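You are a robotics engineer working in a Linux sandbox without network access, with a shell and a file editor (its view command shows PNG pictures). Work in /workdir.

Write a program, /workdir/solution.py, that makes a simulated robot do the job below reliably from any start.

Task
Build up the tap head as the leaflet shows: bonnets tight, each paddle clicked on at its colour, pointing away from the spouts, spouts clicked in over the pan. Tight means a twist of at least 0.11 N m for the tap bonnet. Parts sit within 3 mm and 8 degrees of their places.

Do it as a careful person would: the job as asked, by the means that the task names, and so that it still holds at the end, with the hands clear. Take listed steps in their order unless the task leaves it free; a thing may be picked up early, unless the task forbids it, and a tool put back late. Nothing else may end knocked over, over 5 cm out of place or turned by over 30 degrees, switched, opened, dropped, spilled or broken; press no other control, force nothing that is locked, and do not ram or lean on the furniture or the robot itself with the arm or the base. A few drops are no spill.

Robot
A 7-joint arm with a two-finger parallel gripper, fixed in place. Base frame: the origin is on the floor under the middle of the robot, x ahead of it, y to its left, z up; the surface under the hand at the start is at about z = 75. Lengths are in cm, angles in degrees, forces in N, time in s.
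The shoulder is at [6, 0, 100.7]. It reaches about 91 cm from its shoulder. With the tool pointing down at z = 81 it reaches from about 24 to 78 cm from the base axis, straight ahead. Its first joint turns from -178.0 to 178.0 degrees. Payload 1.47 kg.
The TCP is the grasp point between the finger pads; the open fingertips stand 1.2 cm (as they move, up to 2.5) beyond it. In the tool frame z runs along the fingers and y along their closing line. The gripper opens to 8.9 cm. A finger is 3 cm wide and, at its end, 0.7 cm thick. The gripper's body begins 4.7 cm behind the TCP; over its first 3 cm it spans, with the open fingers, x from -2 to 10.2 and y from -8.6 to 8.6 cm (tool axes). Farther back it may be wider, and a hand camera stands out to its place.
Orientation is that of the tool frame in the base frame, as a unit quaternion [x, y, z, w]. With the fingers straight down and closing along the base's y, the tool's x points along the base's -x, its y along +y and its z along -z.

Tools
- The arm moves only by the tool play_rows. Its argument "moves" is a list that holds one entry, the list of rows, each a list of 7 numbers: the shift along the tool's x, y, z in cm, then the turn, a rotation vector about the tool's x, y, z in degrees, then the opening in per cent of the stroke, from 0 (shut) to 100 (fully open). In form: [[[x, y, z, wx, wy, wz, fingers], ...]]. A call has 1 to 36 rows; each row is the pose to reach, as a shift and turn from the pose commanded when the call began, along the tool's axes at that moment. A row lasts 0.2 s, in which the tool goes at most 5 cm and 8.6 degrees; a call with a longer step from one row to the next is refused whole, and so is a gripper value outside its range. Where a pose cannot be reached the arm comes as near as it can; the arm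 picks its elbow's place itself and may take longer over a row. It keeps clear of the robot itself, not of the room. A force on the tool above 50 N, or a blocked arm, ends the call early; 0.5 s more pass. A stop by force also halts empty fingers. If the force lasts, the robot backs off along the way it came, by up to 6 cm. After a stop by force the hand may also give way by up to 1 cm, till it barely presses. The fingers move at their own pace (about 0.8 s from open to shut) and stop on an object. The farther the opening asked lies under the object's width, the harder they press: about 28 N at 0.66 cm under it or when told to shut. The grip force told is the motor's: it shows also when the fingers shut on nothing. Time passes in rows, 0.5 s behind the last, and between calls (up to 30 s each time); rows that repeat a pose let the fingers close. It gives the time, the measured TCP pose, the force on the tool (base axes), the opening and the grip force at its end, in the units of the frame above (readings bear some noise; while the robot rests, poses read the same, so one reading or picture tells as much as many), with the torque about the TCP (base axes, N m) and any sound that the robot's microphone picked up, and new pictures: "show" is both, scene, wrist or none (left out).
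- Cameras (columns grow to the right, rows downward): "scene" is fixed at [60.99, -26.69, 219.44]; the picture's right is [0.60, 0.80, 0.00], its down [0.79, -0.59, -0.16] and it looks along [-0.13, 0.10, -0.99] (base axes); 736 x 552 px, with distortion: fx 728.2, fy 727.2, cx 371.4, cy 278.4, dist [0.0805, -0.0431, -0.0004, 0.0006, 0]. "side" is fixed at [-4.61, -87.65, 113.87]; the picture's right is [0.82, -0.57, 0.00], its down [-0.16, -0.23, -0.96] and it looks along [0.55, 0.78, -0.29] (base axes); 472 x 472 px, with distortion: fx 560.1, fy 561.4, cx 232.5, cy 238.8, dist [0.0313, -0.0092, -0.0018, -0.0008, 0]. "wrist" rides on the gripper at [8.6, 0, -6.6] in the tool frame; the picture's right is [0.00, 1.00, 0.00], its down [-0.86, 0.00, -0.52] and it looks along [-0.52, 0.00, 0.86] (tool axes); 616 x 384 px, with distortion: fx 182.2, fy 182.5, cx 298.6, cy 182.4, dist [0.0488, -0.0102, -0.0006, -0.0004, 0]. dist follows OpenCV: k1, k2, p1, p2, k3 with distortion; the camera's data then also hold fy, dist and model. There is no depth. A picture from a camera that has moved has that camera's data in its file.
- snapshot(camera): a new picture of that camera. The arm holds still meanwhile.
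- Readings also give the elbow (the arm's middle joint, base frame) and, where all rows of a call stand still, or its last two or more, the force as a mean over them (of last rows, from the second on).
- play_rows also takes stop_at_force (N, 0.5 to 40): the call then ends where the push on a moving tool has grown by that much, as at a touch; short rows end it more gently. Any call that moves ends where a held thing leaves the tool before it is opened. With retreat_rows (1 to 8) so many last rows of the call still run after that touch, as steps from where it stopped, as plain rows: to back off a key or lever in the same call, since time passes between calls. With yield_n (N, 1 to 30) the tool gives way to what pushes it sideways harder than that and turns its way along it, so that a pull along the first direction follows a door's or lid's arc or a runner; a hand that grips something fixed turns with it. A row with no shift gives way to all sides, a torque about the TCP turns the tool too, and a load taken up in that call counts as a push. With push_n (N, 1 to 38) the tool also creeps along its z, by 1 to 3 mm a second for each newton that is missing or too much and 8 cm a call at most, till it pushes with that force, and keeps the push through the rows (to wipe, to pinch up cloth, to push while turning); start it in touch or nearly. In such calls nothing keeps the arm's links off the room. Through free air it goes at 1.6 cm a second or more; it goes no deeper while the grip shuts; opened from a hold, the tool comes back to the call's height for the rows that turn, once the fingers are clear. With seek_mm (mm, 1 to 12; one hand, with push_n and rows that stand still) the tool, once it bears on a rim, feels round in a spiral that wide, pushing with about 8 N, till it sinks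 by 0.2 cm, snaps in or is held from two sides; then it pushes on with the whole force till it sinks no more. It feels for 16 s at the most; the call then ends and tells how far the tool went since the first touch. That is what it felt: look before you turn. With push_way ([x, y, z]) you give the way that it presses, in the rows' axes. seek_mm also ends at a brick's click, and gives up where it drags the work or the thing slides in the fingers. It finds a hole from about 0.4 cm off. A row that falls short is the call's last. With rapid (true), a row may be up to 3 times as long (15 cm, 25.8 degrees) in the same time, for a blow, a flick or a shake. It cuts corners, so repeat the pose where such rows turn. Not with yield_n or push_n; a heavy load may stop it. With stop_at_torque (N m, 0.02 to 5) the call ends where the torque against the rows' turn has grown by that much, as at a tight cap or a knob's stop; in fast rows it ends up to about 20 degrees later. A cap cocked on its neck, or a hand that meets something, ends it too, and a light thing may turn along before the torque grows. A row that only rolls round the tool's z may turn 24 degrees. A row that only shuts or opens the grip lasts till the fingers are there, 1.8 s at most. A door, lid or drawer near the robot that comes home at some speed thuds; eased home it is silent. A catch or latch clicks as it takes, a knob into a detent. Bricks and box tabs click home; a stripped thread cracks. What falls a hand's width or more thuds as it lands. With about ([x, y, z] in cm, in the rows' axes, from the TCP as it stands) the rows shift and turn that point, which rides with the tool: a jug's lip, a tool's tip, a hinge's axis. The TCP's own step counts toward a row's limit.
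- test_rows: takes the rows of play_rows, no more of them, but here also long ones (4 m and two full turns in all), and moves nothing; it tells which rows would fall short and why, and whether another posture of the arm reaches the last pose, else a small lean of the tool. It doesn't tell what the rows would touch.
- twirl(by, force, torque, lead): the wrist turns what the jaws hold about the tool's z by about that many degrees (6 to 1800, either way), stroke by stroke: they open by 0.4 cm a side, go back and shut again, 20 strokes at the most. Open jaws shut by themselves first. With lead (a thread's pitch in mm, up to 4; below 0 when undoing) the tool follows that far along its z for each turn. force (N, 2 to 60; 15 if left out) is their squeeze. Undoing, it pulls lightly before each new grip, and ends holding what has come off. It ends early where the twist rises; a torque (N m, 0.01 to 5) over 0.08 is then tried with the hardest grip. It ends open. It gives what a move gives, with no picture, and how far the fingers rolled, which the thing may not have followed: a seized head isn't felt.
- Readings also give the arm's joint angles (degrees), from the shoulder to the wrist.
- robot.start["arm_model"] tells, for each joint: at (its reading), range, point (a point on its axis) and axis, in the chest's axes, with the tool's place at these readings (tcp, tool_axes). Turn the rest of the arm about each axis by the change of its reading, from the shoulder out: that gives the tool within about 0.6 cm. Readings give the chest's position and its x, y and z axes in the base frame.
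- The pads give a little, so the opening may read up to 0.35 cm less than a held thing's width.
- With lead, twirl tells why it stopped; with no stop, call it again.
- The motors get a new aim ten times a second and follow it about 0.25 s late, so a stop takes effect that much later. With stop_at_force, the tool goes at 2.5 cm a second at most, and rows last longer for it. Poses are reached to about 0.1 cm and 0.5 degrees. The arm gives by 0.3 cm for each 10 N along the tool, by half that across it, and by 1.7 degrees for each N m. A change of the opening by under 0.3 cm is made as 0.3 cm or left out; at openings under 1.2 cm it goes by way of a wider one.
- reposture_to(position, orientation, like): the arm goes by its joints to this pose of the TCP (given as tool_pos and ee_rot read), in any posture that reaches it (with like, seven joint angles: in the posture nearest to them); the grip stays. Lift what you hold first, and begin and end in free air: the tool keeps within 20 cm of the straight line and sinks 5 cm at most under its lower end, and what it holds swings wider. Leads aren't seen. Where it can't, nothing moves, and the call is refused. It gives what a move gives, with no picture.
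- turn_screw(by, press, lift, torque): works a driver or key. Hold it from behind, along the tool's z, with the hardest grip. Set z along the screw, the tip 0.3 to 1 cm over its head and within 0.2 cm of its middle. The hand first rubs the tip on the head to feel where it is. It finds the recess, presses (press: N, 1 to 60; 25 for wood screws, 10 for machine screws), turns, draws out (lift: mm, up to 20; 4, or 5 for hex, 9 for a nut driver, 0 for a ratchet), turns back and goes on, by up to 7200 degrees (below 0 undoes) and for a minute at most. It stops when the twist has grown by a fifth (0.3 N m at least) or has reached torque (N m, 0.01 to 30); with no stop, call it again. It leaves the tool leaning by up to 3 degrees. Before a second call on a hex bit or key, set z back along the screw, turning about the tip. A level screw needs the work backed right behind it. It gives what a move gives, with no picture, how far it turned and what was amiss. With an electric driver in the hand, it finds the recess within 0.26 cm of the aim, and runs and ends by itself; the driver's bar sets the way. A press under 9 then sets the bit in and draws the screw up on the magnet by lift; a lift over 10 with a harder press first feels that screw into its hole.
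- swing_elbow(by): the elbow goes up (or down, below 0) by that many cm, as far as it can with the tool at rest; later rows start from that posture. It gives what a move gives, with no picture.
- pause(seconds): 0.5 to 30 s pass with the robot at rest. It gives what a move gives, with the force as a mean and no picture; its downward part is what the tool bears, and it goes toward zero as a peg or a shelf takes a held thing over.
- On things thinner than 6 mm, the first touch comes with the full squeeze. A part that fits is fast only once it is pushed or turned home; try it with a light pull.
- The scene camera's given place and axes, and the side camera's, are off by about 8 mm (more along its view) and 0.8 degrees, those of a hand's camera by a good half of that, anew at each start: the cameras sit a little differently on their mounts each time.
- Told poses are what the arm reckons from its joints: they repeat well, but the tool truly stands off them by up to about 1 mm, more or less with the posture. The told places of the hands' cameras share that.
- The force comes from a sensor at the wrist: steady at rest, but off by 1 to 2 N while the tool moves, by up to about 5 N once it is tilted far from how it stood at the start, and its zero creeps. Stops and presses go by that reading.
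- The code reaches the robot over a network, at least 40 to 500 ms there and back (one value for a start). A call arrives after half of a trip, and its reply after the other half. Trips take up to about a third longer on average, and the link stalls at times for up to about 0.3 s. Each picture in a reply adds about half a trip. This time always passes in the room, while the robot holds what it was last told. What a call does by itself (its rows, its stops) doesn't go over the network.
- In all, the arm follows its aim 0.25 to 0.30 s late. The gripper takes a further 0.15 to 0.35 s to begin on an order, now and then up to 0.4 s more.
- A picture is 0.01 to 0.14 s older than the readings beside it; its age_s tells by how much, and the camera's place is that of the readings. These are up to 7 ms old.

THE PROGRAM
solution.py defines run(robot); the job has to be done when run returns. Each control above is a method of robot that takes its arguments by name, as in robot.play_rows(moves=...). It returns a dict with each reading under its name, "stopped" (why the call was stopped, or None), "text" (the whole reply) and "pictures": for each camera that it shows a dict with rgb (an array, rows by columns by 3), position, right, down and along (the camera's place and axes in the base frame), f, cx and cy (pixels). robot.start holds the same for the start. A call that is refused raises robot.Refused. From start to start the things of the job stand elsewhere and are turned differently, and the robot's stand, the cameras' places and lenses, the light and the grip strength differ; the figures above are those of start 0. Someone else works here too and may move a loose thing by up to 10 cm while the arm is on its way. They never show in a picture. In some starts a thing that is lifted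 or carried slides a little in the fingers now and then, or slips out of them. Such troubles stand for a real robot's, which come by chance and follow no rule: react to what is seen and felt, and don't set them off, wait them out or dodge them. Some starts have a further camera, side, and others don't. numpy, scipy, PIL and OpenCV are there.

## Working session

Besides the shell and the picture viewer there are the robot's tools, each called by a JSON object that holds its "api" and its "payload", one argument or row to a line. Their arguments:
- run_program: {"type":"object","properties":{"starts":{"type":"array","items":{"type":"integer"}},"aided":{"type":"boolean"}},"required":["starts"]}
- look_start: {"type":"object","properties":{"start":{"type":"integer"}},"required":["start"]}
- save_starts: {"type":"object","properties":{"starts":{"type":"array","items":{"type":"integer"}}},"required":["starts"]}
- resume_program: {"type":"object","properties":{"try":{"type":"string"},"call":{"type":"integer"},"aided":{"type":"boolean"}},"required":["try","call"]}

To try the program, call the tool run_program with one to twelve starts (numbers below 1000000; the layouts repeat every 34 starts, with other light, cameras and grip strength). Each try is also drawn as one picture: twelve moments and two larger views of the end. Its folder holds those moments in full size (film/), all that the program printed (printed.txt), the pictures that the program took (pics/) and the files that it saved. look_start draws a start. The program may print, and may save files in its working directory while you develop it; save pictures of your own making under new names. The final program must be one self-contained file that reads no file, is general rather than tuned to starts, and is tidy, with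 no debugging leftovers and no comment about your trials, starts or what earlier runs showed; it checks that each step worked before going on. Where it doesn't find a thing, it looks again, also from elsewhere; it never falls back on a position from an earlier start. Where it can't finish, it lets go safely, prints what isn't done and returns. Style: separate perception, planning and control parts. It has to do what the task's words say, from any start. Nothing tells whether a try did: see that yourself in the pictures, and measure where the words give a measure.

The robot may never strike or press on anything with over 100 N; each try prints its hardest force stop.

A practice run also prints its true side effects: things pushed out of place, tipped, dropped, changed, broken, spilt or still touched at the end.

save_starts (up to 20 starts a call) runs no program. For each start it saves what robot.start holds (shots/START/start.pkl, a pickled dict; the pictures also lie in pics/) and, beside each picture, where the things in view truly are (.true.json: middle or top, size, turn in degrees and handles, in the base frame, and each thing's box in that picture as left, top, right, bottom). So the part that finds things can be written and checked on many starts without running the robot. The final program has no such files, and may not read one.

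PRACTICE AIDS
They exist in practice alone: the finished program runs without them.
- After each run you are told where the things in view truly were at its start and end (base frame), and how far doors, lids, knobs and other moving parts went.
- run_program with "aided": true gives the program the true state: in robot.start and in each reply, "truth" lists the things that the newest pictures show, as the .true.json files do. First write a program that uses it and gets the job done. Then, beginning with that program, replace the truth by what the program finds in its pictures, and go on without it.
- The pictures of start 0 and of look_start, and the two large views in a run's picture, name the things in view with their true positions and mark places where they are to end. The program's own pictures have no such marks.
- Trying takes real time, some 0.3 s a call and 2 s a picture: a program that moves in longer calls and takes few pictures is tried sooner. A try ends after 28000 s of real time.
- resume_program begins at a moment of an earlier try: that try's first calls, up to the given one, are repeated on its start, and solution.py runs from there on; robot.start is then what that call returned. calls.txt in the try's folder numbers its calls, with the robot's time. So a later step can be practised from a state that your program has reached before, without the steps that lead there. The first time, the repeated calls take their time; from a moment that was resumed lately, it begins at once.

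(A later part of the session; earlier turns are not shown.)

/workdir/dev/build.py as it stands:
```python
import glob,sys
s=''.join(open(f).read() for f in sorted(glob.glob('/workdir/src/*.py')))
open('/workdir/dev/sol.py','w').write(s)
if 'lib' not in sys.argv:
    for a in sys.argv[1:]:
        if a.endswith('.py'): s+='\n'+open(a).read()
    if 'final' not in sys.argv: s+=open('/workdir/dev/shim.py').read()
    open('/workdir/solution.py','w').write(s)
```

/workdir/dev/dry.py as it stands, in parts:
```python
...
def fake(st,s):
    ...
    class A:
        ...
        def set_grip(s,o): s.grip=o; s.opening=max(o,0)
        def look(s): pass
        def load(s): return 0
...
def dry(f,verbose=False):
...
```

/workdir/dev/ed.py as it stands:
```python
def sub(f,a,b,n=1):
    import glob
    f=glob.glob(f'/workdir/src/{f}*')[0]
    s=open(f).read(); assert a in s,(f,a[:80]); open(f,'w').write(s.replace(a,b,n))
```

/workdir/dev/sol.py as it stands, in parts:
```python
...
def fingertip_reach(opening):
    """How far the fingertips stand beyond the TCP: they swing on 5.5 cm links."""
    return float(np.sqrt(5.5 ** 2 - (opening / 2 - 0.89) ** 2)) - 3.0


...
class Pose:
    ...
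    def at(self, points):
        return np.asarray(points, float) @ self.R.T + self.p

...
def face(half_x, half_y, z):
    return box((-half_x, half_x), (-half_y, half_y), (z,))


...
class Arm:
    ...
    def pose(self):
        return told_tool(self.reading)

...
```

View /workdir/v/a.png

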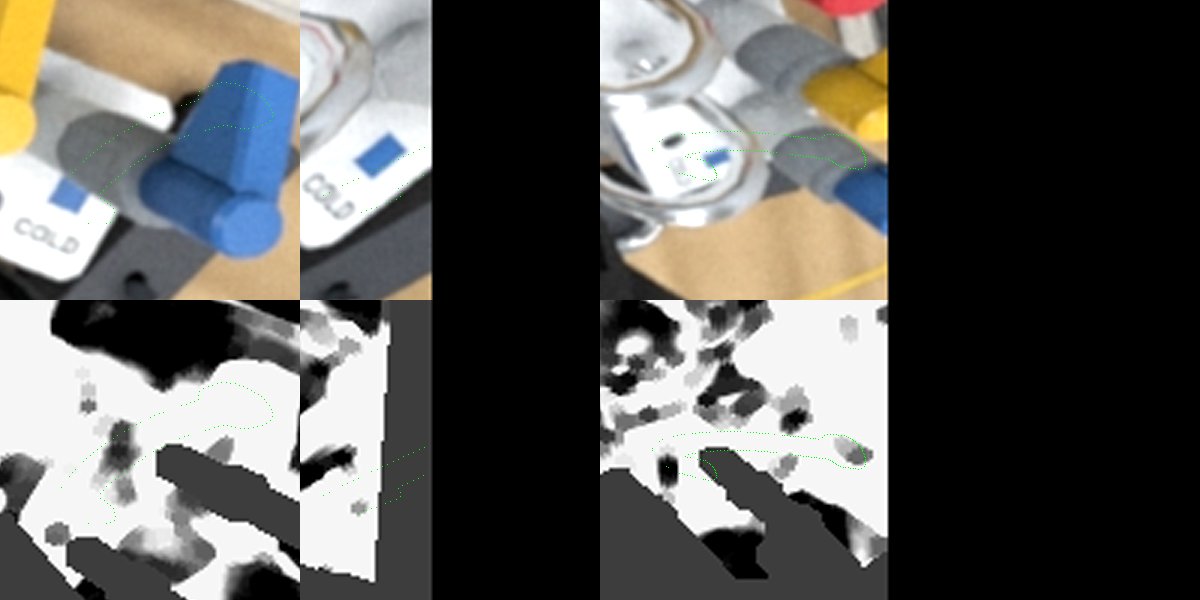

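{"api": "run_program", "payload": {
  "starts": [170,171,172,173,174,175,176,177],
  "aided": true
}}

```text
start 170: the program ran to its end; ended at 240 s after 145 calls; force stops 0; side effects: none; picture: runs/025_start170/film.png
truly, at the start (base frame, cm): drip pan middle [30.6, 12.1, 76.0], turned -85.0 degrees; drip grille middle [35.7, -28.3, 76.6], turned -120.0 degrees; tap plunger middle [65.9, 25.1, 77.3], turned -10.0 degrees; tap spring middle [62.6, 3.1, 75.7], turned -145.0 degrees; tap plunger middle [61.6, 32.5, 77.3], turned -111.0 degrees; tap spring middle [44.2, 26.0, 75.7], turned 5.0 degrees; tap plunger middle [72.4, 19.0, 77.3], turned -155.0 degrees; tap spring middle [44.4, -13.7, 76.3], turned 55.0 degrees; tap bonnet middle [49.1, 25.0, 75.9], turned -164.0 degrees; red tap paddle middle [43.8, -48.5, 76.0], turned 95.0 degrees; spout middle [48.9, -27.9, 79.3], turned 7.0 degrees; tap bonnet middle [55.0, 29.3, 75.9], turned 49.0 degrees; yellow tap paddle middle [48.4, -37.1, 76.0], turned -102.0 degrees; spout middle [54.8, -27.2, 79.3], turned 7.0 degrees; tap bonnet middle [64.9, 20.2, 75.9], turned -166.0 degrees; blue tap paddle middle [61.5, -37.0, 76.0], turned -120.0 degrees
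truly, at the end (base frame, cm): drip pan middle [30.6, 12.1, 76.0], turned -85.0 degrees; drip grille middle [35.7, -28.3, 76.6], turned -120.0 degrees; tap plunger middle [65.9, 25.1, 77.3], turned -10.0 degrees; tap spring middle [62.6, 3.1, 75.7], turned -145.0 degrees; tap plunger middle [61.6, 32.5, 77.3], turned -111.0 degrees; tap spring middle [44.2, 26.0, 75.7], turned 5.0 degrees; tap plunger middle [72.4, 19.0, 77.3], turned -155.0 degrees; tap spring middle [36.4, 32.1, 75.7], turned 101.0 degrees; tap bonnet middle [49.1, 25.0, 75.9], turned -164.0 degrees; red tap paddle middle [43.8, -48.5, 76.0], turned 95.0 degrees; spout middle [48.9, -27.9, 79.3], turned 7.0 degrees; tap bonnet middle [55.0, 29.3, 75.9], turned 49.0 degrees; yellow tap paddle middle [48.4, -37.1, 76.0], turned -102.0 degrees; spout middle [54.8, -27.2, 79.3], turned 7.0 degrees; tap bonnet middle [64.9, 20.2, 75.9], turned -166.0 degrees; blue tap paddle middle [61.5, -37.0, 76.0], turned -120.0 degrees
real 166 cpu 34 | [145] Not done: fitting the pan; fitting the grille; fitting the plunger of the red valve; fitting the plunger of the yellow valve; fitting the plunger of the blue valve; fitting the spring of the red

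start 171: the program ran to its end; ended at 731 s after 390 calls; force stops 0; side effects: none; picture: runs/025_start171/film.png
truly, at the start (base frame, cm): drip pan middle [28.2, 27.1, 76.0], turned -101.0 degrees; drip grille middle [28.5, 0.9, 76.6], turned 89.0 degrees; tap plunger middle [48.2, 41.3, 77.3], turned -121.0 degrees; tap spring middle [59.9, 8.9, 75.7], turned 3.0 degrees; tap plunger middle [55.6, 19.5, 77.3], turned -8.0 degrees; tap spring middle [33.9, 3.8, 75.7], turned 89.0 degrees; tap plunger middle [57.1, 47.7, 77.3], turned -93.0 degrees; tap spring middle [42.4, 41.7, 75.7], turned 154.0 degrees; tap bonnet middle [25.2, 45.7, 75.9], turned 42.0 degrees; red tap paddle middle [35.8, -13.5, 76.0], turned -73.0 degrees; spout middle [48.5, -12.7, 79.3], turned 22.0 degrees; tap bonnet middle [46.1, 53.2, 75.9], turned -16.0 degrees; yellow tap paddle middle [37.2, -23.5, 76.0], turned -62.0 degrees; spout middle [54.0, -10.4, 79.3], turned 22.0 degrees; tap bonnet middle [58.1, 25.9, 75.9], turned -141.0 degrees; blue tap paddle middle [45.8, -23.7, 76.0], turned 134.0 degrees
truly, at the end (base frame, cm): drip pan middle [29.4, 32.8, 76.0], turned 65.0 degrees; drip grille middle [28.5, 0.9, 76.6], turned 89.0 degrees; tap plunger middle [48.2, 41.3, 77.3], turned -121.0 degrees; tap spring middle [59.9, 8.9, 75.7], turned 3.0 degrees; tap plunger middle [55.6, 19.5, 77.3], turned -8.0 degrees; tap spring middle [33.9, 3.8, 75.7], turned 89.0 degrees; tap plunger middle [57.1, 47.7, 77.3], turned -93.0 degrees; tap spring middle [42.4, 41.7, 75.7], turned 154.0 degrees; tap bonnet middle [25.2, 45.7, 75.9], turned 42.0 degrees; red tap paddle middle [35.8, -13.5, 76.0], turned -73.0 degrees; spout middle [48.5, -12.7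, 79.3], turned 22.0 degrees; tap bonnet middle [46.1, 53.2, 75.9], turned -16.0 degrees; yellow tap paddle middle [37.2, -23.5, 76.0], turned -62.0 degrees; spout middle [54.0, -10.4, 79.3], turned 22.0 degrees; tap bonnet middle [58.1, 25.9, 75.9], turned -141.0 degrees; blue tap paddle middle [45.8, -23.7, 76.0], turned 134.0 degrees
real 322 cpu 39 | [390] Not done: fitting the pan; fitting the grille; fitting the plunger of the red valve; fitting the plunger of the yellow valve; fitting the plunger of the blue valve; fitting the spring of the red

start 172: the program ran to its end; ended at 243 s after 144 calls; force stops 0; side effects: none; picture: runs/025_start172/film.png
truly, at the start (base frame, cm): drip pan middle [30.0, 23.8, 76.0], turned -89.0 degrees; drip grille middle [31.5, -3.2, 76.6], turned 82.0 degrees; tap plunger middle [38.7, 23.1, 77.3], turned 105.0 degrees; tap spring middle [64.9, 54.1, 75.7], turned -39.0 degrees; tap plunger middle [41.4, 40.3, 77.3], turned -88.0 degrees; tap spring middle [50.1, 40.9, 75.7], turned 152.0 degrees; tap plunger middle [62.1, 5.0, 77.3], turned -21.0 degrees; tap spring middle [34.3, 41.4, 75.7], turned -18.0 degrees; tap bonnet middle [38.9, 50.2, 75.9], turned -53.0 degrees; red tap paddle middle [29.8, -27.9, 76.0], turned 147.0 degrees; spout middle [42.2, -15.8, 79.3], turned -12.0 degrees; tap bonnet middle [56.0, 45.3, 75.9], turned -167.0 degrees; yellow tap paddle middle [46.7, -32.8, 76.0], turned 78.0 degrees; spout middle [48.0, -17.0, 79.3], turned -12.0 degrees; tap bonnet middle [64.1, 45.5, 75.9], turned -83.0 degrees; blue tap paddle middle [60.7, -32.6, 76.0], turned -114.0 degrees
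truly, at the end (base frame, cm): drip pan middle [62.5, -22.9, 76.0], turned -152.0 degrees; drip grille middle [31.5, -3.2, 76.6], turned 82.0 degrees; tap plunger middle [38.7, 23.1, 77.3], turned 105.0 degrees; tap spring middle [64.9, 54.1, 75.7], turned -39.0 degrees; tap plunger middle [41.4, 40.3, 77.3], turned -88.0 degrees; tap spring middle [50.1, 40.9, 75.7], turned 152.0 degrees; tap plunger middle [62.1, 5.0, 77.3], turned -21.0 degrees; tap spring middle [34.3, 41.4, 75.7], turned -18.0 degrees; tap bonnet middle [38.9, 50.2, 75.9], turned -53.0 degrees; red tap paddle middle [29.8, -27.9, 76.0], turned 147.0 degrees; spout middle [42.2, -15.8, 79.3], turned -12.0 degrees; tap bonnet middle [56.0, 45.3, 75.9], turned -167.0 degrees; yellow tap paddle middle [46.7, -32.8, 76.0], turned 78.0 degrees; spout middle [48.0, -17.0, 79.3], turned -12.0 degrees; tap bonnet middle [64.1, 45.5, 75.9], turned -83.0 degrees; blue tap paddle middle [60.7, -32.6, 76.0], turned -114.0 degrees
real 159 cpu 34 | [144] Not done: fitting the pan; fitting the grille; fitting the plunger of the red valve; fitting the plunger of the yellow valve; fitting the plunger of the blue valve; fitting the spring of the red

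start 173: the program ran to its end; ended at 478 s after 292 calls; force stops 0; side effects: none; picture: runs/025_start173/film.png
truly, at the start (base frame, cm): drip pan middle [31.7, 19.4, 76.0], turned -93.0 degrees; drip grille middle [32.8, -11.6, 76.6], turned 79.0 degrees; tap plunger middle [51.6, 32.2, 77.3], turned -99.0 degrees; tap spring middle [62.6, -2.5, 75.7], turned 51.0 degrees; tap plunger middle [62.0, 27.0, 77.3], turned 58.0 degrees; tap spring middle [47.2, 48.6, 75.7], turned 89.0 degrees; tap plunger middle [62.4, 6.8, 77.3], turned -144.0 degrees; tap spring middle [37.8, 18.8, 75.7], turned 64.0 degrees; tap bonnet middle [42.5, 43.7, 75.9], turned 141.0 degrees; red tap paddle middle [37.6, -28.6, 76.0], turned 145.0 degrees; spout middle [43.2, -22.4, 79.3], turned 11.0 degrees; tap bonnet middle [49.3, 37.4, 75.9], turned 113.0 degrees; yellow tap paddle middle [43.4, -38.0, 76.0], turned -57.0 degrees; spout middle [49.1, -21.3, 79.3], turned 11.0 degrees; tap bonnet middle [70.1, 40.6, 75.9], turned -4.0 degrees; blue tap paddle middle [69.9, -25.3, 76.0], turned -84.0 degrees
truly, at the end (base frame, cm): drip pan middle [34.4, 28.3, 76.0], turned 82.0 degrees; drip grille middle [32.8, -11.6, 76.6], turned 79.0 degrees; tap plunger middle [51.6, 32.2, 77.3], turned -99.0 degrees; tap spring middle [62.6, -2.5, 75.7], turned 51.0 degrees; tap plunger middle [62.0, 27.0, 77.3], turned 58.0 degrees; tap spring middle [47.2, 48.6, 75.7], turned 89.0 degrees; tap plunger middle [62.4, 6.8, 77.3], turned -144.0 degrees; tap spring middle [37.8, 18.8, 75.7], turned 64.0 degrees; tap bonnet middle [42.5, 43.7, 75.9], turned 141.0 degrees; red tap paddle middle [37.6, -28.6, 76.0], turned 145.0 degrees; spout middle [43.2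, -22.4, 79.3], turned 11.0 degrees; tap bonnet middle [49.3, 37.4, 75.9], turned 113.0 degrees; yellow tap paddle middle [43.4, -38.0, 76.0], turned -57.0 degrees; spout middle [49.1, -21.3, 79.3], turned 11.0 degrees; tap bonnet middle [70.1, 40.6, 75.9], turned -4.0 degrees; blue tap paddle middle [69.9, -25.3, 76.0], turned -84.0 degrees
real 254 cpu 41 | [292] Not done: fitting the pan; fitting the grille; fitting the plunger of the red valve; fitting the plunger of the yellow valve; fitting the plunger of the blue valve; fitting the spring of the red

start 174: the program ran to its end; ended at 720 s after 436 calls; force stops 0; side effects: none; picture: runs/025_start174/film.png
truly, at the start (base frame, cm): drip pan middle [29.8, 20.2, 76.0], turned -84.0 degrees; drip grille middle [31.9, -6.8, 76.6], turned 123.0 degrees; tap plunger middle [42.1, 39.2, 77.3], turned 111.0 degrees; tap spring middle [39.9, 6.9, 76.3], turned 107.0 degrees; tap plunger middle [62.6, 19.2, 77.3], turned 77.0 degrees; tap spring middle [28.2, 47.9, 75.7], turned 54.0 degrees; tap plunger middle [51.7, 45.6, 77.3], turned 155.0 degrees; tap spring middle [44.2, 47.1, 75.7], turned 131.0 degrees; tap bonnet middle [36.5, 38.7, 75.9], turned 151.0 degrees; red tap paddle middle [27.8, -29.2, 76.0], turned -35.0 degrees; spout middle [46.0, -18.9, 79.3], turned -6.0 degrees; tap bonnet middle [51.0, 36.8, 75.9], turned 101.0 degrees; yellow tap paddle middle [42.9, -32.8, 76.0], turned 171.0 degrees; spout middle [51.9, -19.5, 79.3], turned -6.0 degrees; tap bonnet middle [56.6, 33.1, 75.9], turned 49.0 degrees; blue tap paddle middle [53.2, -32.8, 76.0], turned -6.0 degrees
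truly, at the end (base frame, cm): drip pan middle [29.5, 28.1, 76.0], turned -80.0 degrees; drip grille middle [31.9, -6.8, 76.6], turned 123.0 degrees; tap plunger middle [42.1, 39.2, 77.3], turned 111.0 degrees; tap spring middle [37.5, -24.1, 75.7], turned -18.0 degrees; tap plunger middle [62.6, 19.2, 77.3], turned 77.0 degrees; tap spring middle [28.2, 47.9, 75.7], turned 54.0 degrees; tap plunger middle [51.7, 45.6, 77.3], turned 155.0 degrees; tap spring middle [44.2, 47.1, 75.7], turned 131.0 degrees; tap bonnet middle [36.5, 38.7, 75.9], turned 151.0 degrees; red tap paddle middle [27.8, -29.2, 76.0], turned -35.0 degrees; spout middle [46.0, -18.9, 79.3], turned -6.0 degrees; tap bonnet middle [51.0, 36.8, 75.9], turned 101.0 degrees; yellow tap paddle middle [42.9, -32.8, 76.0], turned 171.0 degrees; spout middle [51.9, -19.5, 79.3], turned -6.0 degrees; tap bonnet middle [56.6, 33.1, 75.9], turned 49.0 degrees; blue tap paddle middle [53.2, -32.8, 76.0], turned -6.0 degrees
real 326 cpu 40 | [436] Not done: fitting the pan; fitting the grille; fitting the plunger of the red valve; fitting the plunger of the yellow valve; fitting the plunger of the blue valve; fitting the spring of the red

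start 175: the program ran to its end; ended at 801 s after 466 calls; force stops 0; side effects: none; picture: runs/025_start175/film.png
truly, at the start (base frame, cm): drip pan middle [20.6, 40.0, 76.0], turned 131.0 degrees; drip grille middle [41.8, 14.3, 76.6], turned -50.0 degrees; tap plunger middle [32.3, 67.5, 77.3], turned -46.0 degrees; tap spring middle [14.9, 66.1, 75.7], turned -57.0 degrees; tap plunger middle [20.6, 69.0, 77.3], turned 144.0 degrees; tap spring middle [45.9, 60.4, 75.7], turned -175.0 degrees; tap plunger middle [46.7, 55.6, 77.3], turned 28.0 degrees; tap spring middle [57.4, 49.2, 75.7], turned 44.0 degrees; tap bonnet middle [12.4, 56.3, 75.9], turned 103.0 degrees; red tap paddle middle [66.1, 23.2, 76.0], turned 164.0 degrees; spout middle [52.8, 18.4, 79.3], turned 62.0 degrees; tap bonnet middle [21.5, 63.5, 75.9], turned 129.0 degrees; yellow tap paddle middle [72.7, 17.7, 76.0], turned -87.0 degrees; spout middle [55.6, 23.7, 79.3], turned 62.0 degrees; tap bonnet middle [14.4, 79.5, 75.9], turned 60.0 degrees; blue tap paddle middle [70.6, 43.1, 76.0], turned 162.0 degrees
truly, at the end (base frame, cm): drip pan middle [23.8, 39.1, 76.0], turned -45.0 degrees; drip grille middle [41.8, 14.3, 76.6], turned -50.0 degrees; tap plunger middle [32.3, 67.5, 77.3], turned -46.0 degrees; tap spring middle [14.9, 66.1, 75.7], turned -57.0 degrees; tap plunger middle [20.6, 69.0, 77.3], turned 144.0 degrees; tap spring middle [45.9, 60.4, 75.7], turned -175.0 degrees; tap plunger middle [46.7, 55.6, 77.3], turned 28.0 degrees; tap spring middle [57.4, 49.2, 75.7], turned 44.0 degrees; tap bonnet middle [12.4, 56.3, 75.9], turned 103.0 degrees; red tap paddle middle [66.1, 23.2, 76.0], turned 164.0 degrees; spout middle [52.8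, 18.4, 79.3], turned 62.0 degrees; tap bonnet middle [21.5, 63.5, 75.9], turned 129.0 degrees; yellow tap paddle middle [72.7, 17.7, 76.0], turned -87.0 degrees; spout middle [55.6, 23.7, 79.3], turned 62.0 degrees; tap bonnet middle [14.4, 79.5, 75.9], turned 60.0 degrees; blue tap paddle middle [70.6, 43.1, 76.0], turned 162.0 degrees
real 360 cpu 41 | [466] Not done: fitting the pan; fitting the grille; fitting the plunger of the red valve; fitting the plunger of the yellow valve; fitting the plunger of the blue valve; fitting the spring of the red

start 176: the program ran to its end; ended at 1089 s after 525 calls; force stops 0; side effects: none; picture: runs/025_start176/film.png
truly, at the start (base frame, cm): drip pan middle [34.6, 21.5, 76.0], turned -88.0 degrees; drip grille middle [35.3, -11.0, 76.6], turned -90.0 degrees; tap plunger middle [37.8, 40.9, 77.3], turned 134.0 degrees; tap spring middle [51.8, 16.2, 76.3], turned 106.0 degrees; tap plunger middle [56.5, 37.5, 77.3], turned -64.0 degrees; tap spring middle [52.0, 38.1, 75.7], turned 49.0 degrees; tap plunger middle [69.7, 17.2, 77.3], turned -148.0 degrees; tap spring middle [43.8, 12.4, 75.7], turned -54.0 degrees; tap bonnet middle [45.9, 39.8, 75.9], turned 64.0 degrees; red tap paddle middle [40.7, -41.2, 76.0], turned -146.0 degrees; spout middle [57.6, -20.7, 79.3], turned 36.0 degrees; tap bonnet middle [65.2, 31.3, 75.9], turned 100.0 degrees; yellow tap paddle middle [61.3, -32.6, 76.0], turned -168.0 degrees; spout middle [62.5, -17.1, 79.3], turned 36.0 degrees; tap bonnet middle [59.0, 46.2, 75.9], turned -107.0 degrees; blue tap paddle middle [75.7, -17.6, 76.0], turned -81.0 degrees
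truly, at the end (base frame, cm): drip pan middle [39.4, 24.0, 76.0], turned 86.0 degrees; drip grille middle [35.3, -11.0, 76.6], turned -90.0 degrees; tap plunger middle [37.8, 40.9, 77.3], turned 134.0 degrees; tap spring middle [45.5, -23.9, 75.7], turned 47.0 degrees; tap plunger middle [56.5, 37.5, 77.3], turned -64.0 degrees; tap spring middle [52.0, 38.1, 75.7], turned 49.0 degrees; tap plunger middle [69.7, 17.2, 77.3], turned -148.0 degrees; tap spring middle [43.8, 12.4, 75.7], turned -54.0 degrees; tap bonnet middle [45.9, 39.8, 75.9], turned 64.0 degrees; red tap paddle middle [40.7, -41.2, 76.0], turned -146.0 degrees; spout middle [57.6, -20.7, 79.3], turned 36.0 degrees; tap bonnet middle [65.2, 31.3, 75.9], turned 100.0 degrees; yellow tap paddle middle [61.3, -32.6, 76.0], turned -168.0 degrees; spout middle [62.5, -17.1, 79.3], turned 36.0 degrees; tap bonnet middle [59.0, 46.2, 75.9], turned -107.0 degrees; blue tap paddle middle [75.7, -17.6, 76.0], turned -81.0 degrees
real 444 cpu 46 | [525] Not done: fitting the pan; fitting the grille; fitting the plunger of the red valve; fitting the plunger of the yellow valve; fitting the plunger of the blue valve; fitting the spring of the red

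start 177: the program ran to its end; ended at 218 s after 145 calls; force stops 0; side effects: none; picture: runs/025_start177/film.png
truly, at the start (base frame, cm): drip pan middle [33.7, 9.6, 76.0], turned -101.0 degrees; drip grille middle [32.2, -21.3, 76.6], turned -80.0 degrees; tap plunger middle [29.4, 34.2, 77.3], turned 146.0 degrees; tap spring middle [45.4, 4.2, 76.3], turned -59.0 degrees; tap plunger middle [61.6, -2.8, 77.3], turned 34.0 degrees; tap spring middle [63.5, -6.5, 75.7], turned 54.0 degrees; tap plunger middle [62.9, 13.8, 77.3], turned -29.0 degrees; tap spring middle [34.1, 33.6, 75.7], turned 103.0 degrees; tap bonnet middle [29.6, 28.6, 75.9], turned 102.0 degrees; red tap paddle middle [36.8, -37.9, 76.0], turned -118.0 degrees; spout middle [40.7, -28.2, 79.3], turned -16.0 degrees; tap bonnet middle [47.9, 25.7, 75.9], turned 101.0 degrees; yellow tap paddle middle [52.7, -45.7, 76.0], turned 125.0 degrees; spout middle [46.5, -29.9, 79.3], turned -16.0 degrees; tap bonnet middle [60.1, 27.8, 75.9], turned 117.0 degrees; blue tap paddle middle [63.1, -40.2, 76.0], turned -171.0 degrees
truly, at the end (base frame, cm): drip pan middle [33.7, 9.6, 76.0], turned -101.0 degrees; drip grille middle [32.2, -21.3, 76.6], turned -80.0 degrees; tap plunger middle [29.4, 34.2, 77.3], turned 146.0 degrees; tap spring middle [42.4, 32.0, 75.7], turned -38.0 degrees; tap plunger middle [61.6, -2.8, 77.3], turned 34.0 degrees; tap spring middle [63.5, -6.5, 75.7], turned 54.0 degrees; tap plunger middle [62.9, 13.8, 77.3], turned -29.0 degrees; tap spring middle [34.1, 33.6, 75.7], turned 103.0 degrees; tap bonnet middle [29.6, 28.6, 75.9], turned 102.0 degrees; red tap paddle middle [36.8, -37.9, 76.0], turned -118.0 degrees; spout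 middle [40.7, -28.2, 79.3], turned -16.0 degrees; tap bonnet middle [47.9, 25.7, 75.9], turned 101.0 degrees; yellow tap paddle middle [52.7, -45.7, 76.0], turned 125.0 degrees; spout middle [46.5, -29.9, 79.3], turned -16.0 degrees; tap bonnet middle [60.1, 27.8, 75.9], turned 117.0 degrees; blue tap paddle middle [63.1, -40.2, 76.0], turned -171.0 degrees
real 157 cpu 34 | [145] Not done: fitting the pan; fitting the grille; fitting the plunger of the red valve; fitting the plunger of the yellow valve; fitting the plunger of the blue valve; fitting the spring of the red
```

```bash
cd /workdir && for s in 170 171 172; do echo == $s; grep -v "ends\|^  File\|^    " runs/025_start$s/out.txt | cut -c1-150 | head -16; done
```

```text
== 170
[38] clearing the pocket
[46]   seen spring 0.8 [ 0.04 -0.08] [ 44.35 -13.6   75.6 ]
[49]   seen spring 0.32 [0. 0.] [ 44.35 -13.6   75.6 ]
[51]   took spring 0 1.44 18.0 [ 41. -19.  79.   0.  -0. 199.]
[61] fitting the pan
[63]   seen pan 0.71 [-0.05  0.05] [30.56 12.16 75.  ]
[63] While fitting the pan: the pan cannot be got at
[88]   fitted pan 0.43 [-0.14 -0.5   0.  ] 0.0
[90]   seen pan 0.71 [-0.03 -0.01] [30.59 12.14 75.  ]
[90] While fitting the pan: the pan cannot be got at
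[114]   fitted pan 0.4 [-0.23 -0.55  0.  ] 0.0
[116]   seen pan 0.71 [-0.02  0.04] [30.6  12.17 75.  ]
[116] While fitting the pan: the pan cannot be got at
[140]   fitted pan 0.4 [-0.18 -0.5   0.  ] 0.0
[142]   seen pan 0.71 [-0.02 -0.02] [30.59 12.14 75.  ]
[142] While fitting the pan: the pan cannot be got at
== 171
[40] clearing the pocket
[46] fitting the pan
[49]   seen pan 0.1 [ 1.48 -1.15] [29.88 25.97 75.02]
[49] While fitting the pan: the pan is not where it was
[74]   fitted pan 0.43 [-0.18 -0.5   0.  ] 0.0
[76]   seen pan 0.56 [-0.11  0.06] [30.7  30.49 75.02]
[80]   seen pan 0.57 [ 0.   -0.03] [30.71 30.46 75.02]
[82]   took pan 0 5.6 28.0 [ 39.  51.  78.   0.  -0. 208.]
[93]   seen pan 0.62 [0.06 0.17] [33.65 41.28 75.  ]
[97]   seen pan 0.59 [-0.01 -0.02] [33.64 41.26 75.  ]
[99]   took pan 0 5.6 27.9 [ 50.  56.  78.   0.  -0. 170.]
[110]   seen pan 0.57 [-0.03  0.01] [29.56 33.13 75.  ]
[113]   seen pan 0.58 [-0.01 -0.02] [29.55 33.1  75.  ]
[115]   took pan 0 5.6 28.0 [ 41.  55.  78.   0.  -0. 190.]
[126]   seen pan 0.61 [0.06 0.02] [33.65 41.13 75.  ]
[129]   seen pan 0.59 [ 0.01 -0.  ] [33.66 41.13 75.  ]
== 172
[38] clearing the pocket
[44] fitting the pan
[46]   seen pan 0.65 [0.   0.05] [29.93 23.83 75.02]
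[49]   seen pan 0.65 [ 0.   -0.01] [29.93 23.82 75.02]
[51]   took pan 0 5.61 27.7 [ 34.  45.  78.   0.  -0. 226.]
[62]   seen pan 0.63 [-0.13  0.02] [ 62.43 -22.89  75.  ]
[62] While fitting the pan: the pan cannot be got at
[87]   fitted pan 0.42 [-0.18 -0.6   0.  ] 0.0
[89]   seen pan 0.62 [ 0.12 -0.08] [ 62.49 -22.91  75.02]
[89] While fitting the pan: the pan cannot be got at
[113]   fitted pan 0.42 [-0.18 -0.6   0.  ] 0.0
[115]   seen pan 0.62 [-0.02  0.04] [ 62.43 -22.88  75.02]
[115] While fitting the pan: the pan cannot be got at
[139]   fitted pan 0.42 [-0.18 -0.55  0.  ] 0.0
[141]   seen pan 0.62 [-0.06 -0.1 ] [ 62.46 -22.89  75.02]
[141] While fitting the pan: the pan cannot be got at
```

```bash
cd /workdir
cat > /tmp/e.py <<'E'
from ed import sub
sub('55','''            counts = tops > np.minimum(floor + 0.1, points[..., 2])
            room = np.maximum(room, np.minimum(np.where(counts, points[..., 2] - tops, 9.0), margin + 0.1))
''','''            room = np.maximum(room, np.minimum(np.where(tops > floor + 0.1, points[..., 2] - tops, 9.0), margin + 0.1))
''')
sub('55','''                strain = self.strain(pose, options[k].opening, thing.bottom)
''','''                tips = pose.at(face(1.5, options[k].width / 2, fingertip_reach(options[k].width)))[:, 2].min()
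                strain = self.strain(pose, options[k].opening, min(thing.bottom, tips - 0.1))
''')
E
dev/py /tmp/e.py; python dev/build.py dev/inject.py; sed -i 's/def look(s): pass/def look(s): return type("V",(),dict(forget=lambda s:0))()/' dev/dry.py; dev/py dev/surveys.py $(cd runs; ls -d 023_* | grep -v "166\|167") 2>&1 | tail -12 | cut -c1-200; timeout 500 dev/py dev/dry.py
```

```text
023_start145 0 false spring[-14, 20]0.25
023_start145 1 false spring[-13, 21]0.24
023_start153 1 false yellow paddle[16, 43]0.52
023_start158 1 false yellow paddle[14, 43]0.45 | false spring[-13, 21]0.26 | false spring[-6, 46]0.26
023_start159 0 false spring[-14, 20]0.24
023_start163 0 false yellow paddle[22, -44]0.53
023_start163 1 false spring[8, -15]0.26 | false spring[9, -24]0.28 | false spring[10, -15]0.26
023_start163 2 false yellow paddle[25, -44]0.54
023_start169 0 false spring[-14, 20]0.25
[30, 31] missing
022_start141 L5 (stage blue paddle[15, -20])
018_start112 L10 (stage spring[-3, 31]1)
018_start113 L11 (stage spring[-15, 11]1) | (stage spring[-22, 16]1)
023_start153 L17 (stage yellow paddle[1, -31])
017_start87 L19 (stage spring[-9, 31]1)
017_start92 L24 (stage spring[-15, -8]1) | (stage spring[-20, 4]1) | (stage yellow paddle[-14, -32])
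017_start96 L28 (stage spring[-7, 15]1) | (stage spring[-20, 14]1)
```

{"api": "run_program", "payload": {
  "starts": [170,171,172,173,174,175,166,167],
  "aided": true
}}

```text
start 170: the program ran to its end; ended at 625 s after 349 calls; force stops 0; side effects: none; picture: runs/026_start170/film.png
truly, at the start (base frame, cm): drip pan middle [30.6, 12.1, 76.0], turned -85.0 degrees; drip grille middle [35.7, -28.3, 76.6], turned -120.0 degrees; tap plunger middle [65.9, 25.1, 77.3], turned -10.0 degrees; tap spring middle [62.6, 3.1, 75.7], turned -145.0 degrees; tap plunger middle [61.6, 32.5, 77.3], turned -111.0 degrees; tap spring middle [44.2, 26.0, 75.7], turned 5.0 degrees; tap plunger middle [72.4, 19.0, 77.3], turned -155.0 degrees; tap spring middle [44.4, -13.7, 76.3], turned 55.0 degrees; tap bonnet middle [49.1, 25.0, 75.9], turned -164.0 degrees; red tap paddle middle [43.8, -48.5, 76.0], turned 95.0 degrees; spout middle [48.9, -27.9, 79.3], turned 7.0 degrees; tap bonnet middle [55.0, 29.3, 75.9], turned 49.0 degrees; yellow tap paddle middle [48.4, -37.1, 76.0], turned -102.0 degrees; spout middle [54.8, -27.2, 79.3], turned 7.0 degrees; tap bonnet middle [64.9, 20.2, 75.9], turned -166.0 degrees; blue tap paddle middle [61.5, -37.0, 76.0], turned -120.0 degrees
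truly, at the end (base frame, cm): drip pan middle [45.3, -3.8, 76.6], turned 90.0 degrees; drip grille middle [45.3, -3.9, 77.6], turned -90.0 degrees; tap plunger middle [55.5, 4.6, 81.9], turned -37.0 degrees; tap spring middle [62.6, 3.1, 75.7], turned -145.0 degrees; tap plunger middle [63.8, 17.0, 75.6], turned -162.0 degrees; tap spring middle [44.2, 26.0, 75.7], turned 5.0 degrees; tap plunger middle [55.4, -4.0, 81.9], turned 78.0 degrees; tap spring middle [36.3, 32.0, 75.7], turned 100.0 degrees; tap bonnet middle [49.1, 25.0, 75.9], turned -164.0 degrees; red tap paddle middle [43.8, -48.5, 76.0], turned 95.0 degrees; spout middle [48.9, -27.9, 79.3], turned 7.0 degrees; tap bonnet middle [55.0, 29.3, 75.9], turned 49.0 degrees; yellow tap paddle middle [48.4, -37.1, 76.0], turned -102.0 degrees; spout middle [54.8, -27.2, 79.3], turned 7.0 degrees; tap bonnet middle [64.9, 20.2, 75.9], turned -166.0 degrees; blue tap paddle middle [61.5, -37.0, 76.0], turned -120.0 degrees
real 340 cpu 72 | [349] Not done: fitting the plunger of the blue valve; fitting the spring of the red valve; fitting the spring of the yellow valve; fitting the spring of the blue valve; fitting the bonnet of the red

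start 171: the program ran to its end; ended at 565 s after 289 calls; force stops 0; side effects: none; picture: runs/026_start171/film.png
truly, at the start (base frame, cm): drip pan middle [28.2, 27.1, 76.0], turned -101.0 degrees; drip grille middle [28.5, 0.9, 76.6], turned 89.0 degrees; tap plunger middle [48.2, 41.3, 77.3], turned -121.0 degrees; tap spring middle [59.9, 8.9, 75.7], turned 3.0 degrees; tap plunger middle [55.6, 19.5, 77.3], turned -8.0 degrees; tap spring middle [33.9, 3.8, 75.7], turned 89.0 degrees; tap plunger middle [57.1, 47.7, 77.3], turned -93.0 degrees; tap spring middle [42.4, 41.7, 75.7], turned 154.0 degrees; tap bonnet middle [25.2, 45.7, 75.9], turned 42.0 degrees; red tap paddle middle [35.8, -13.5, 76.0], turned -73.0 degrees; spout middle [48.5, -12.7, 79.3], turned 22.0 degrees; tap bonnet middle [46.1, 53.2, 75.9], turned -16.0 degrees; yellow tap paddle middle [37.2, -23.5, 76.0], turned -62.0 degrees; spout middle [54.0, -10.4, 79.3], turned 22.0 degrees; tap bonnet middle [58.1, 25.9, 75.9], turned -141.0 degrees; blue tap paddle middle [45.8, -23.7, 76.0], turned 134.0 degrees
truly, at the end (base frame, cm): drip pan middle [40.4, 11.1, 76.6], turned -90.0 degrees; drip grille middle [40.3, 11.0, 77.6], turned 90.0 degrees; tap plunger middle [50.5, 19.6, 81.9], turned -136.0 degrees; tap spring middle [59.9, 8.9, 75.7], turned 3.0 degrees; tap plunger middle [52.5, 2.3, 79.6], turned 0.0 degrees; tap spring middle [33.9, 3.8, 75.7], turned 89.0 degrees; tap plunger middle [50.5, 11.0, 81.9], turned -114.0 degrees; tap spring middle [42.4, 41.7, 75.7], turned 154.0 degrees; tap bonnet middle [25.2, 45.7, 75.9], turned 42.0 degrees; red tap paddle middle [35.8, -13.5, 76.0], turned -73.0 degrees; spout middle [48.5, -12.7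, 79.3], turned 22.0 degrees; tap bonnet middle [46.1, 53.2, 75.9], turned -16.0 degrees; yellow tap paddle middle [37.2, -23.5, 76.0], turned -62.0 degrees; spout middle [54.0, -10.4, 79.3], turned 22.0 degrees; tap bonnet middle [58.1, 25.9, 75.9], turned -141.0 degrees; blue tap paddle middle [45.8, -23.7, 76.0], turned 134.0 degrees
real 303 cpu 51 | [289] Not done: fitting the plunger of the blue valve; fitting the spring of the red valve; fitting the spring of the yellow valve; fitting the spring of the blue valve; fitting the bonnet of the red

start 172: the program ran to its end; ended at 1955 s after 908 calls; force stops 0; side effects: none; picture: runs/026_start172/film.png
truly, at the start (base frame, cm): drip pan middle [30.0, 23.8, 76.0], turned -89.0 degrees; drip grille middle [31.5, -3.2, 76.6], turned 82.0 degrees; tap plunger middle [38.7, 23.1, 77.3], turned 105.0 degrees; tap spring middle [64.9, 54.1, 75.7], turned -39.0 degrees; tap plunger middle [41.4, 40.3, 77.3], turned -88.0 degrees; tap spring middle [50.1, 40.9, 75.7], turned 152.0 degrees; tap plunger middle [62.1, 5.0, 77.3], turned -21.0 degrees; tap spring middle [34.3, 41.4, 75.7], turned -18.0 degrees; tap bonnet middle [38.9, 50.2, 75.9], turned -53.0 degrees; red tap paddle middle [29.8, -27.9, 76.0], turned 147.0 degrees; spout middle [42.2, -15.8, 79.3], turned -12.0 degrees; tap bonnet middle [56.0, 45.3, 75.9], turned -167.0 degrees; yellow tap paddle middle [46.7, -32.8, 76.0], turned 78.0 degrees; spout middle [48.0, -17.0, 79.3], turned -12.0 degrees; tap bonnet middle [64.1, 45.5, 75.9], turned -83.0 degrees; blue tap paddle middle [60.7, -32.6, 76.0], turned -114.0 degrees
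truly, at the end (base frame, cm): drip pan middle [45.4, 11.2, 76.6], turned -90.0 degrees; drip grille middle [45.6, 11.0, 77.6], turned 90.0 degrees; tap plunger middle [55.5, 2.5, 81.9], turned 64.0 degrees; tap spring middle [55.5, 2.6, 81.5], turned -100.0 degrees; tap plunger middle [55.4, 19.5, 81.9], turned -102.0 degrees; tap spring middle [55.6, 11.1, 81.6], turned 123.0 degrees; tap plunger middle [55.6, 11.0, 81.9], turned -14.0 degrees; tap spring middle [55.5, 19.5, 81.6], turned -68.0 degrees; tap bonnet middle [55.5, 19.5, 81.9], turned -20.0 degrees; red tap paddle middle [57.3, 19.5, 83.8], turned -91.0 degrees; spout middle [44.2, 5.5, 77.6], turned -122.0 degrees; tap bonnet middle [55.5, 2.5, 81.9], turned -7.0 degrees; yellow tap paddle middle [57.3, 11.1, 83.8], turned -88.0 degrees; spout middle [48.6, 10.9, 81.6], turned -88.0 degrees; tap bonnet middle [55.5, 11.0, 81.9], turned -103.0 degrees; blue tap paddle middle [57.3, 2.5, 83.8], turned -90.0 degrees
real 978 cpu 130 | [908] Not done: fitting the spout of the blue valve; clicking the spout of the blue valve in.

start 173: the program ran to its end; ended at 235 s after 152 calls; force stops 0; side effects: none; picture: runs/026_start173/film.png
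truly, at the start (base frame, cm): drip pan middle [31.7, 19.4, 76.0], turned -93.0 degrees; drip grille middle [32.8, -11.6, 76.6], turned 79.0 degrees; tap plunger middle [51.6, 32.2, 77.3], turned -99.0 degrees; tap spring middle [62.6, -2.5, 75.7], turned 51.0 degrees; tap plunger middle [62.0, 27.0, 77.3], turned 58.0 degrees; tap spring middle [47.2, 48.6, 75.7], turned 89.0 degrees; tap plunger middle [62.4, 6.8, 77.3], turned -144.0 degrees; tap spring middle [37.8, 18.8, 75.7], turned 64.0 degrees; tap bonnet middle [42.5, 43.7, 75.9], turned 141.0 degrees; red tap paddle middle [37.6, -28.6, 76.0], turned 145.0 degrees; spout middle [43.2, -22.4, 79.3], turned 11.0 degrees; tap bonnet middle [49.3, 37.4, 75.9], turned 113.0 degrees; yellow tap paddle middle [43.4, -38.0, 76.0], turned -57.0 degrees; spout middle [49.1, -21.3, 79.3], turned 11.0 degrees; tap bonnet middle [70.1, 40.6, 75.9], turned -4.0 degrees; blue tap paddle middle [69.9, -25.3, 76.0], turned -84.0 degrees
truly, at the end (base frame, cm): drip pan middle [39.9, 12.7, 76.7], turned -91.0 degrees; drip grille middle [32.8, -11.6, 76.6], turned 79.0 degrees; tap plunger middle [51.6, 32.2, 77.3], turned -99.0 degrees; tap spring middle [62.6, -2.5, 75.7], turned 51.0 degrees; tap plunger middle [62.0, 27.0, 77.3], turned 58.0 degrees; tap spring middle [47.2, 48.6, 75.7], turned 89.0 degrees; tap plunger middle [62.4, 6.8, 77.3], turned -144.0 degrees; tap spring middle [36.3, 18.9, 75.7], turned 64.0 degrees; tap bonnet middle [42.5, 43.7, 75.9], turned 141.0 degrees; red tap paddle middle [37.6, -28.6, 76.0], turned 145.0 degrees; spout middle [43.2, -22.4, 79.3], turned 11.0 degrees; tap bonnet middle [49.3, 37.4, 75.9], turned 113.0 degrees; yellow tap paddle middle [43.4, -38.0, 76.0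], turned -57.0 degrees; spout middle [49.1, -21.3, 79.3], turned 11.0 degrees; tap bonnet middle [70.1, 40.6, 75.9], turned -4.0 degrees; blue tap paddle middle [69.9, -25.3, 76.0], turned -84.0 degrees
real 169 cpu 39 | [152] Not done: fitting the pan; fitting the grille; fitting the plunger of the red valve; fitting the plunger of the yellow valve; fitting the plunger of the blue valve; fitting the spring of the red

start 174: the program ran to its end; ended at 1629 s after 816 calls; force stops 0; side effects: taps spout cold is still touched; picture: runs/026_start174/film.png
truly, at the start (base frame, cm): drip pan middle [29.8, 20.2, 76.0], turned -84.0 degrees; drip grille middle [31.9, -6.8, 76.6], turned 123.0 degrees; tap plunger middle [42.1, 39.2, 77.3], turned 111.0 degrees; tap spring middle [39.9, 6.9, 76.3], turned 107.0 degrees; tap plunger middle [62.6, 19.2, 77.3], turned 77.0 degrees; tap spring middle [28.2, 47.9, 75.7], turned 54.0 degrees; tap plunger middle [51.7, 45.6, 77.3], turned 155.0 degrees; tap spring middle [44.2, 47.1, 75.7], turned 131.0 degrees; tap bonnet middle [36.5, 38.7, 75.9], turned 151.0 degrees; red tap paddle middle [27.8, -29.2, 76.0], turned -35.0 degrees; spout middle [46.0, -18.9, 79.3], turned -6.0 degrees; tap bonnet middle [51.0, 36.8, 75.9], turned 101.0 degrees; yellow tap paddle middle [42.9, -32.8, 76.0], turned 171.0 degrees; spout middle [51.9, -19.5, 79.3], turned -6.0 degrees; tap bonnet middle [56.6, 33.1, 75.9], turned 49.0 degrees; blue tap paddle middle [53.2, -32.8, 76.0], turned -6.0 degrees
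truly, at the end (base frame, cm): drip pan middle [40.4, 6.1, 76.6], turned -90.0 degrees; drip grille middle [40.3, 6.0, 77.6], turned 90.0 degrees; tap plunger middle [50.5, -2.5, 81.9], turned 55.0 degrees; tap spring middle [50.5, 6.0, 81.5], turned 124.0 degrees; tap plunger middle [50.5, 6.0, 81.9], turned -60.0 degrees; tap spring middle [50.5, 14.5, 81.6], turned 14.0 degrees; tap plunger middle [50.5, 14.6, 81.9], turned 141.0 degrees; tap spring middle [50.5, -2.5, 81.5], turned 125.0 degrees; tap bonnet middle [50.5, -2.5, 81.9], turned 88.0 degrees; red tap paddle middle [52.3, 14.5, 83.8], turned -91.0 degrees; spout middle [43.6, 14.5, 81.6], turned -90.0 degrees; tap bonnet middle [50.5, 6.0, 81.9], turned 75.0 degrees; yellow tap paddle middle [52.3, 6.1, 83.8], turned -88.0 degrees; spout middle [63.6, -11.9, 77.3], turned -128.0 degrees; tap bonnet middle [50.5, 14.5, 81.9], turned 39.0 degrees; blue tap paddle middle [52.3, -2.6, 83.8], turned -92.0 degrees
real 850 cpu 93 | [816] Not done: fitting the spout of the yellow valve; clicking the spout of the yellow valve in; fitting the spout of the blue valve; clicking the spout of the blue valve in.

start 175: the program ran to its end; ended at 610 s after 328 calls; force stops 0; side effects: none; picture: runs/026_start175/film.png
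truly, at the start (base frame, cm): drip pan middle [20.6, 40.0, 76.0], turned 131.0 degrees; drip grille middle [41.8, 14.3, 76.6], turned -50.0 degrees; tap plunger middle [32.3, 67.5, 77.3], turned -46.0 degrees; tap spring middle [14.9, 66.1, 75.7], turned -57.0 degrees; tap plunger middle [20.6, 69.0, 77.3], turned 144.0 degrees; tap spring middle [45.9, 60.4, 75.7], turned -175.0 degrees; tap plunger middle [46.7, 55.6, 77.3], turned 28.0 degrees; tap spring middle [57.4, 49.2, 75.7], turned 44.0 degrees; tap bonnet middle [12.4, 56.3, 75.9], turned 103.0 degrees; red tap paddle middle [66.1, 23.2, 76.0], turned 164.0 degrees; spout middle [52.8, 18.4, 79.3], turned 62.0 degrees; tap bonnet middle [21.5, 63.5, 75.9], turned 129.0 degrees; yellow tap paddle middle [72.7, 17.7, 76.0], turned -87.0 degrees; spout middle [55.6, 23.7, 79.3], turned 62.0 degrees; tap bonnet middle [14.4, 79.5, 75.9], turned 60.0 degrees; blue tap paddle middle [70.6, 43.1, 76.0], turned 162.0 degrees
truly, at the end (base frame, cm): drip pan middle [38.4, 40.0, 76.6], turned 135.0 degrees; drip grille middle [38.6, 40.0, 77.6], turned -45.0 degrees; tap plunger middle [32.3, 67.5, 77.3], turned -46.0 degrees; tap spring middle [14.9, 66.1, 75.7], turned -57.0 degrees; tap plunger middle [20.6, 69.0, 77.3], turned 144.0 degrees; tap spring middle [45.9, 60.4, 75.7], turned -175.0 degrees; tap plunger middle [46.7, 55.6, 77.3], turned 28.0 degrees; tap spring middle [57.4, 49.2, 75.7], turned 44.0 degrees; tap bonnet middle [12.4, 56.3, 75.9], turned 103.0 degrees; red tap paddle middle [66.1, 23.2, 76.0], turned 164.0 degrees; spout middle [52.8, 18.4, 79.3], turned 62.0 degrees; tap bonnet middle [21.5, 63.5, 75.9], turned 129.0 degrees; yellow tap paddle middle [72.7, 17.7, 76.0],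 turned -87.0 degrees; spout middle [55.6, 23.7, 79.3], turned 62.0 degrees; tap bonnet middle [14.4, 79.5, 75.9], turned 60.0 degrees; blue tap paddle middle [70.6, 43.1, 76.0], turned 162.0 degrees
real 353 cpu 62 | [328] Not done: fitting the grille; fitting the plunger of the red valve; fitting the plunger of the yellow valve; fitting the plunger of the blue valve; fitting the spring of the red valve; fitting t

start 166: the program ran to its end; ended at 274 s after 183 calls; force stops 0; side effects: none; picture: runs/026_start166/film.png
truly, at the start (base frame, cm): drip pan middle [41.3, 18.7, 76.0], turned -99.0 degrees; drip grille middle [41.8, -28.8, 76.6], turned 93.0 degrees; tap plunger middle [74.8, 4.1, 77.3], turned -138.0 degrees; tap spring middle [74.1, 9.5, 75.7], turned 20.0 degrees; tap plunger middle [48.6, 12.8, 77.3], turned -166.0 degrees; tap spring middle [49.2, -3.0, 75.7], turned 97.0 degrees; tap plunger middle [68.0, 32.6, 77.3], turned 47.0 degrees; tap spring middle [38.3, 40.3, 75.7], turned -143.0 degrees; tap bonnet middle [43.3, 37.9, 75.9], turned 147.0 degrees; red tap paddle middle [50.3, -31.2, 76.0], turned -34.0 degrees; spout middle [55.3, -17.8, 79.3], turned 13.0 degrees; tap bonnet middle [50.1, 46.6, 75.9], turned 169.0 degrees; yellow tap paddle middle [59.2, -26.1, 76.0], turned -99.0 degrees; spout middle [61.2, -16.5, 79.3], turned 13.0 degrees; tap bonnet middle [64.3, 38.7, 75.9], turned 21.0 degrees; blue tap paddle middle [72.1, -32.4, 76.0], turned 45.0 degrees
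truly, at the end (base frame, cm): drip pan middle [55.2, 6.1, 76.6], turned -90.0 degrees; drip grille middle [52.3, -11.1, 77.6], turned 74.0 degrees; tap plunger middle [74.8, 4.1, 77.3], turned -138.0 degrees; tap spring middle [74.1, 9.5, 75.7], turned 20.0 degrees; tap plunger middle [48.6, 12.8, 77.3], turned -166.0 degrees; tap spring middle [49.2, -3.0, 75.7], turned 97.0 degrees; tap plunger middle [68.0, 32.6, 77.3], turned 47.0 degrees; tap spring middle [38.3, 40.3, 75.7], turned -143.0 degrees; tap bonnet middle [43.3, 37.9, 75.9], turned 147.0 degrees; red tap paddle middle [50.3, -31.2, 76.0], turned -34.0 degrees; spout middle [55.3, -17.8, 79.3], turned 12.0 degrees; tap bonnet middle [50.1, 46.6, 75.9], turned 169.0 degrees; yellow tap paddle middle [59.2, -26.1, 76.0], turned -99.0 degrees; spout middle [61.2, -16.5, 79.3], turned 13.0 degrees; tap bonnet middle [64.3, 38.7, 75.9], turned 21.0 degrees; blue tap paddle middle [72.1, -32.4, 76.0], turned 45.0 degrees
real 199 cpu 50 | [183] Not done: fitting the grille; fitting the plunger of the red valve; fitting the plunger of the yellow valve; fitting the plunger of the blue valve; fitting the spring of the red valve; fitting t

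start 167: the program ran to its end; ended at 493 s after 279 calls; force stops 0; side effects: none; picture: runs/026_start167/film.png
truly, at the start (base frame, cm): drip pan middle [27.2, 24.5, 76.0], turned -90.0 degrees; drip grille middle [25.5, -2.3, 76.6], turned -97.0 degrees; tap plunger middle [39.6, 44.0, 77.3], turned 88.0 degrees; tap spring middle [21.1, 28.4, 75.7], turned 108.0 degrees; tap plunger middle [58.1, 29.6, 77.3], turned 175.0 degrees; tap spring middle [55.4, 19.7, 75.7], turned 51.0 degrees; tap plunger middle [36.9, 27.8, 77.3], turned 56.0 degrees; tap spring middle [33.3, 22.2, 75.7], turned -118.0 degrees; tap bonnet middle [33.1, 43.8, 75.9], turned 178.0 degrees; red tap paddle middle [32.5, -32.5, 76.0], turned -40.0 degrees; spout middle [35.4, -13.1, 79.3], turned 7.0 degrees; tap bonnet middle [40.9, 51.2, 75.9], turned -179.0 degrees; yellow tap paddle middle [34.7, -22.7, 76.0], turned 110.0 degrees; spout middle [41.3, -12.4, 79.3], turned 7.0 degrees; tap bonnet middle [65.4, 33.3, 75.9], turned -119.0 degrees; blue tap paddle middle [49.9, -27.5, 76.0], turned -72.0 degrees
truly, at the end (base frame, cm): drip pan middle [40.3, 11.0, 76.6], turned -89.0 degrees; drip grille middle [40.3, 10.9, 77.6], turned -90.0 degrees; tap plunger middle [50.4, 19.6, 81.9], turned 64.0 degrees; tap spring middle [21.1, 28.4, 75.7], turned 108.0 degrees; tap plunger middle [65.2, 23.1, 75.6], turned 143.0 degrees; tap spring middle [55.4, 19.7, 75.7], turned 51.0 degrees; tap plunger middle [39.8, 21.4, 78.2], turned -142.0 degrees; tap spring middle [33.3, 22.2, 75.7], turned -118.0 degrees; tap bonnet middle [33.1, 43.8, 75.9], turned 178.0 degrees; red tap paddle middle [32.5, -32.5, 76.0], turned -40.0 degrees; spout middle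 [35.4, -13.1, 79.3], turned 7.0 degrees; tap bonnet middle [40.9, 51.2, 75.9], turned -179.0 degrees; yellow tap paddle middle [34.7, -22.7, 76.0], turned 110.0 degrees; spout middle [41.3, -12.4, 79.3], turned 7.0 degrees; tap bonnet middle [65.4, 33.3, 75.9], turned -119.0 degrees; blue tap paddle middle [49.9, -27.5, 76.0], turned -72.0 degrees
real 267 cpu 53 | [279] Not done: fitting the plunger of the yellow valve; fitting the plunger of the blue valve; fitting the spring of the red valve; fitting the spring of the yellow valve; fitting the spring of the b
```

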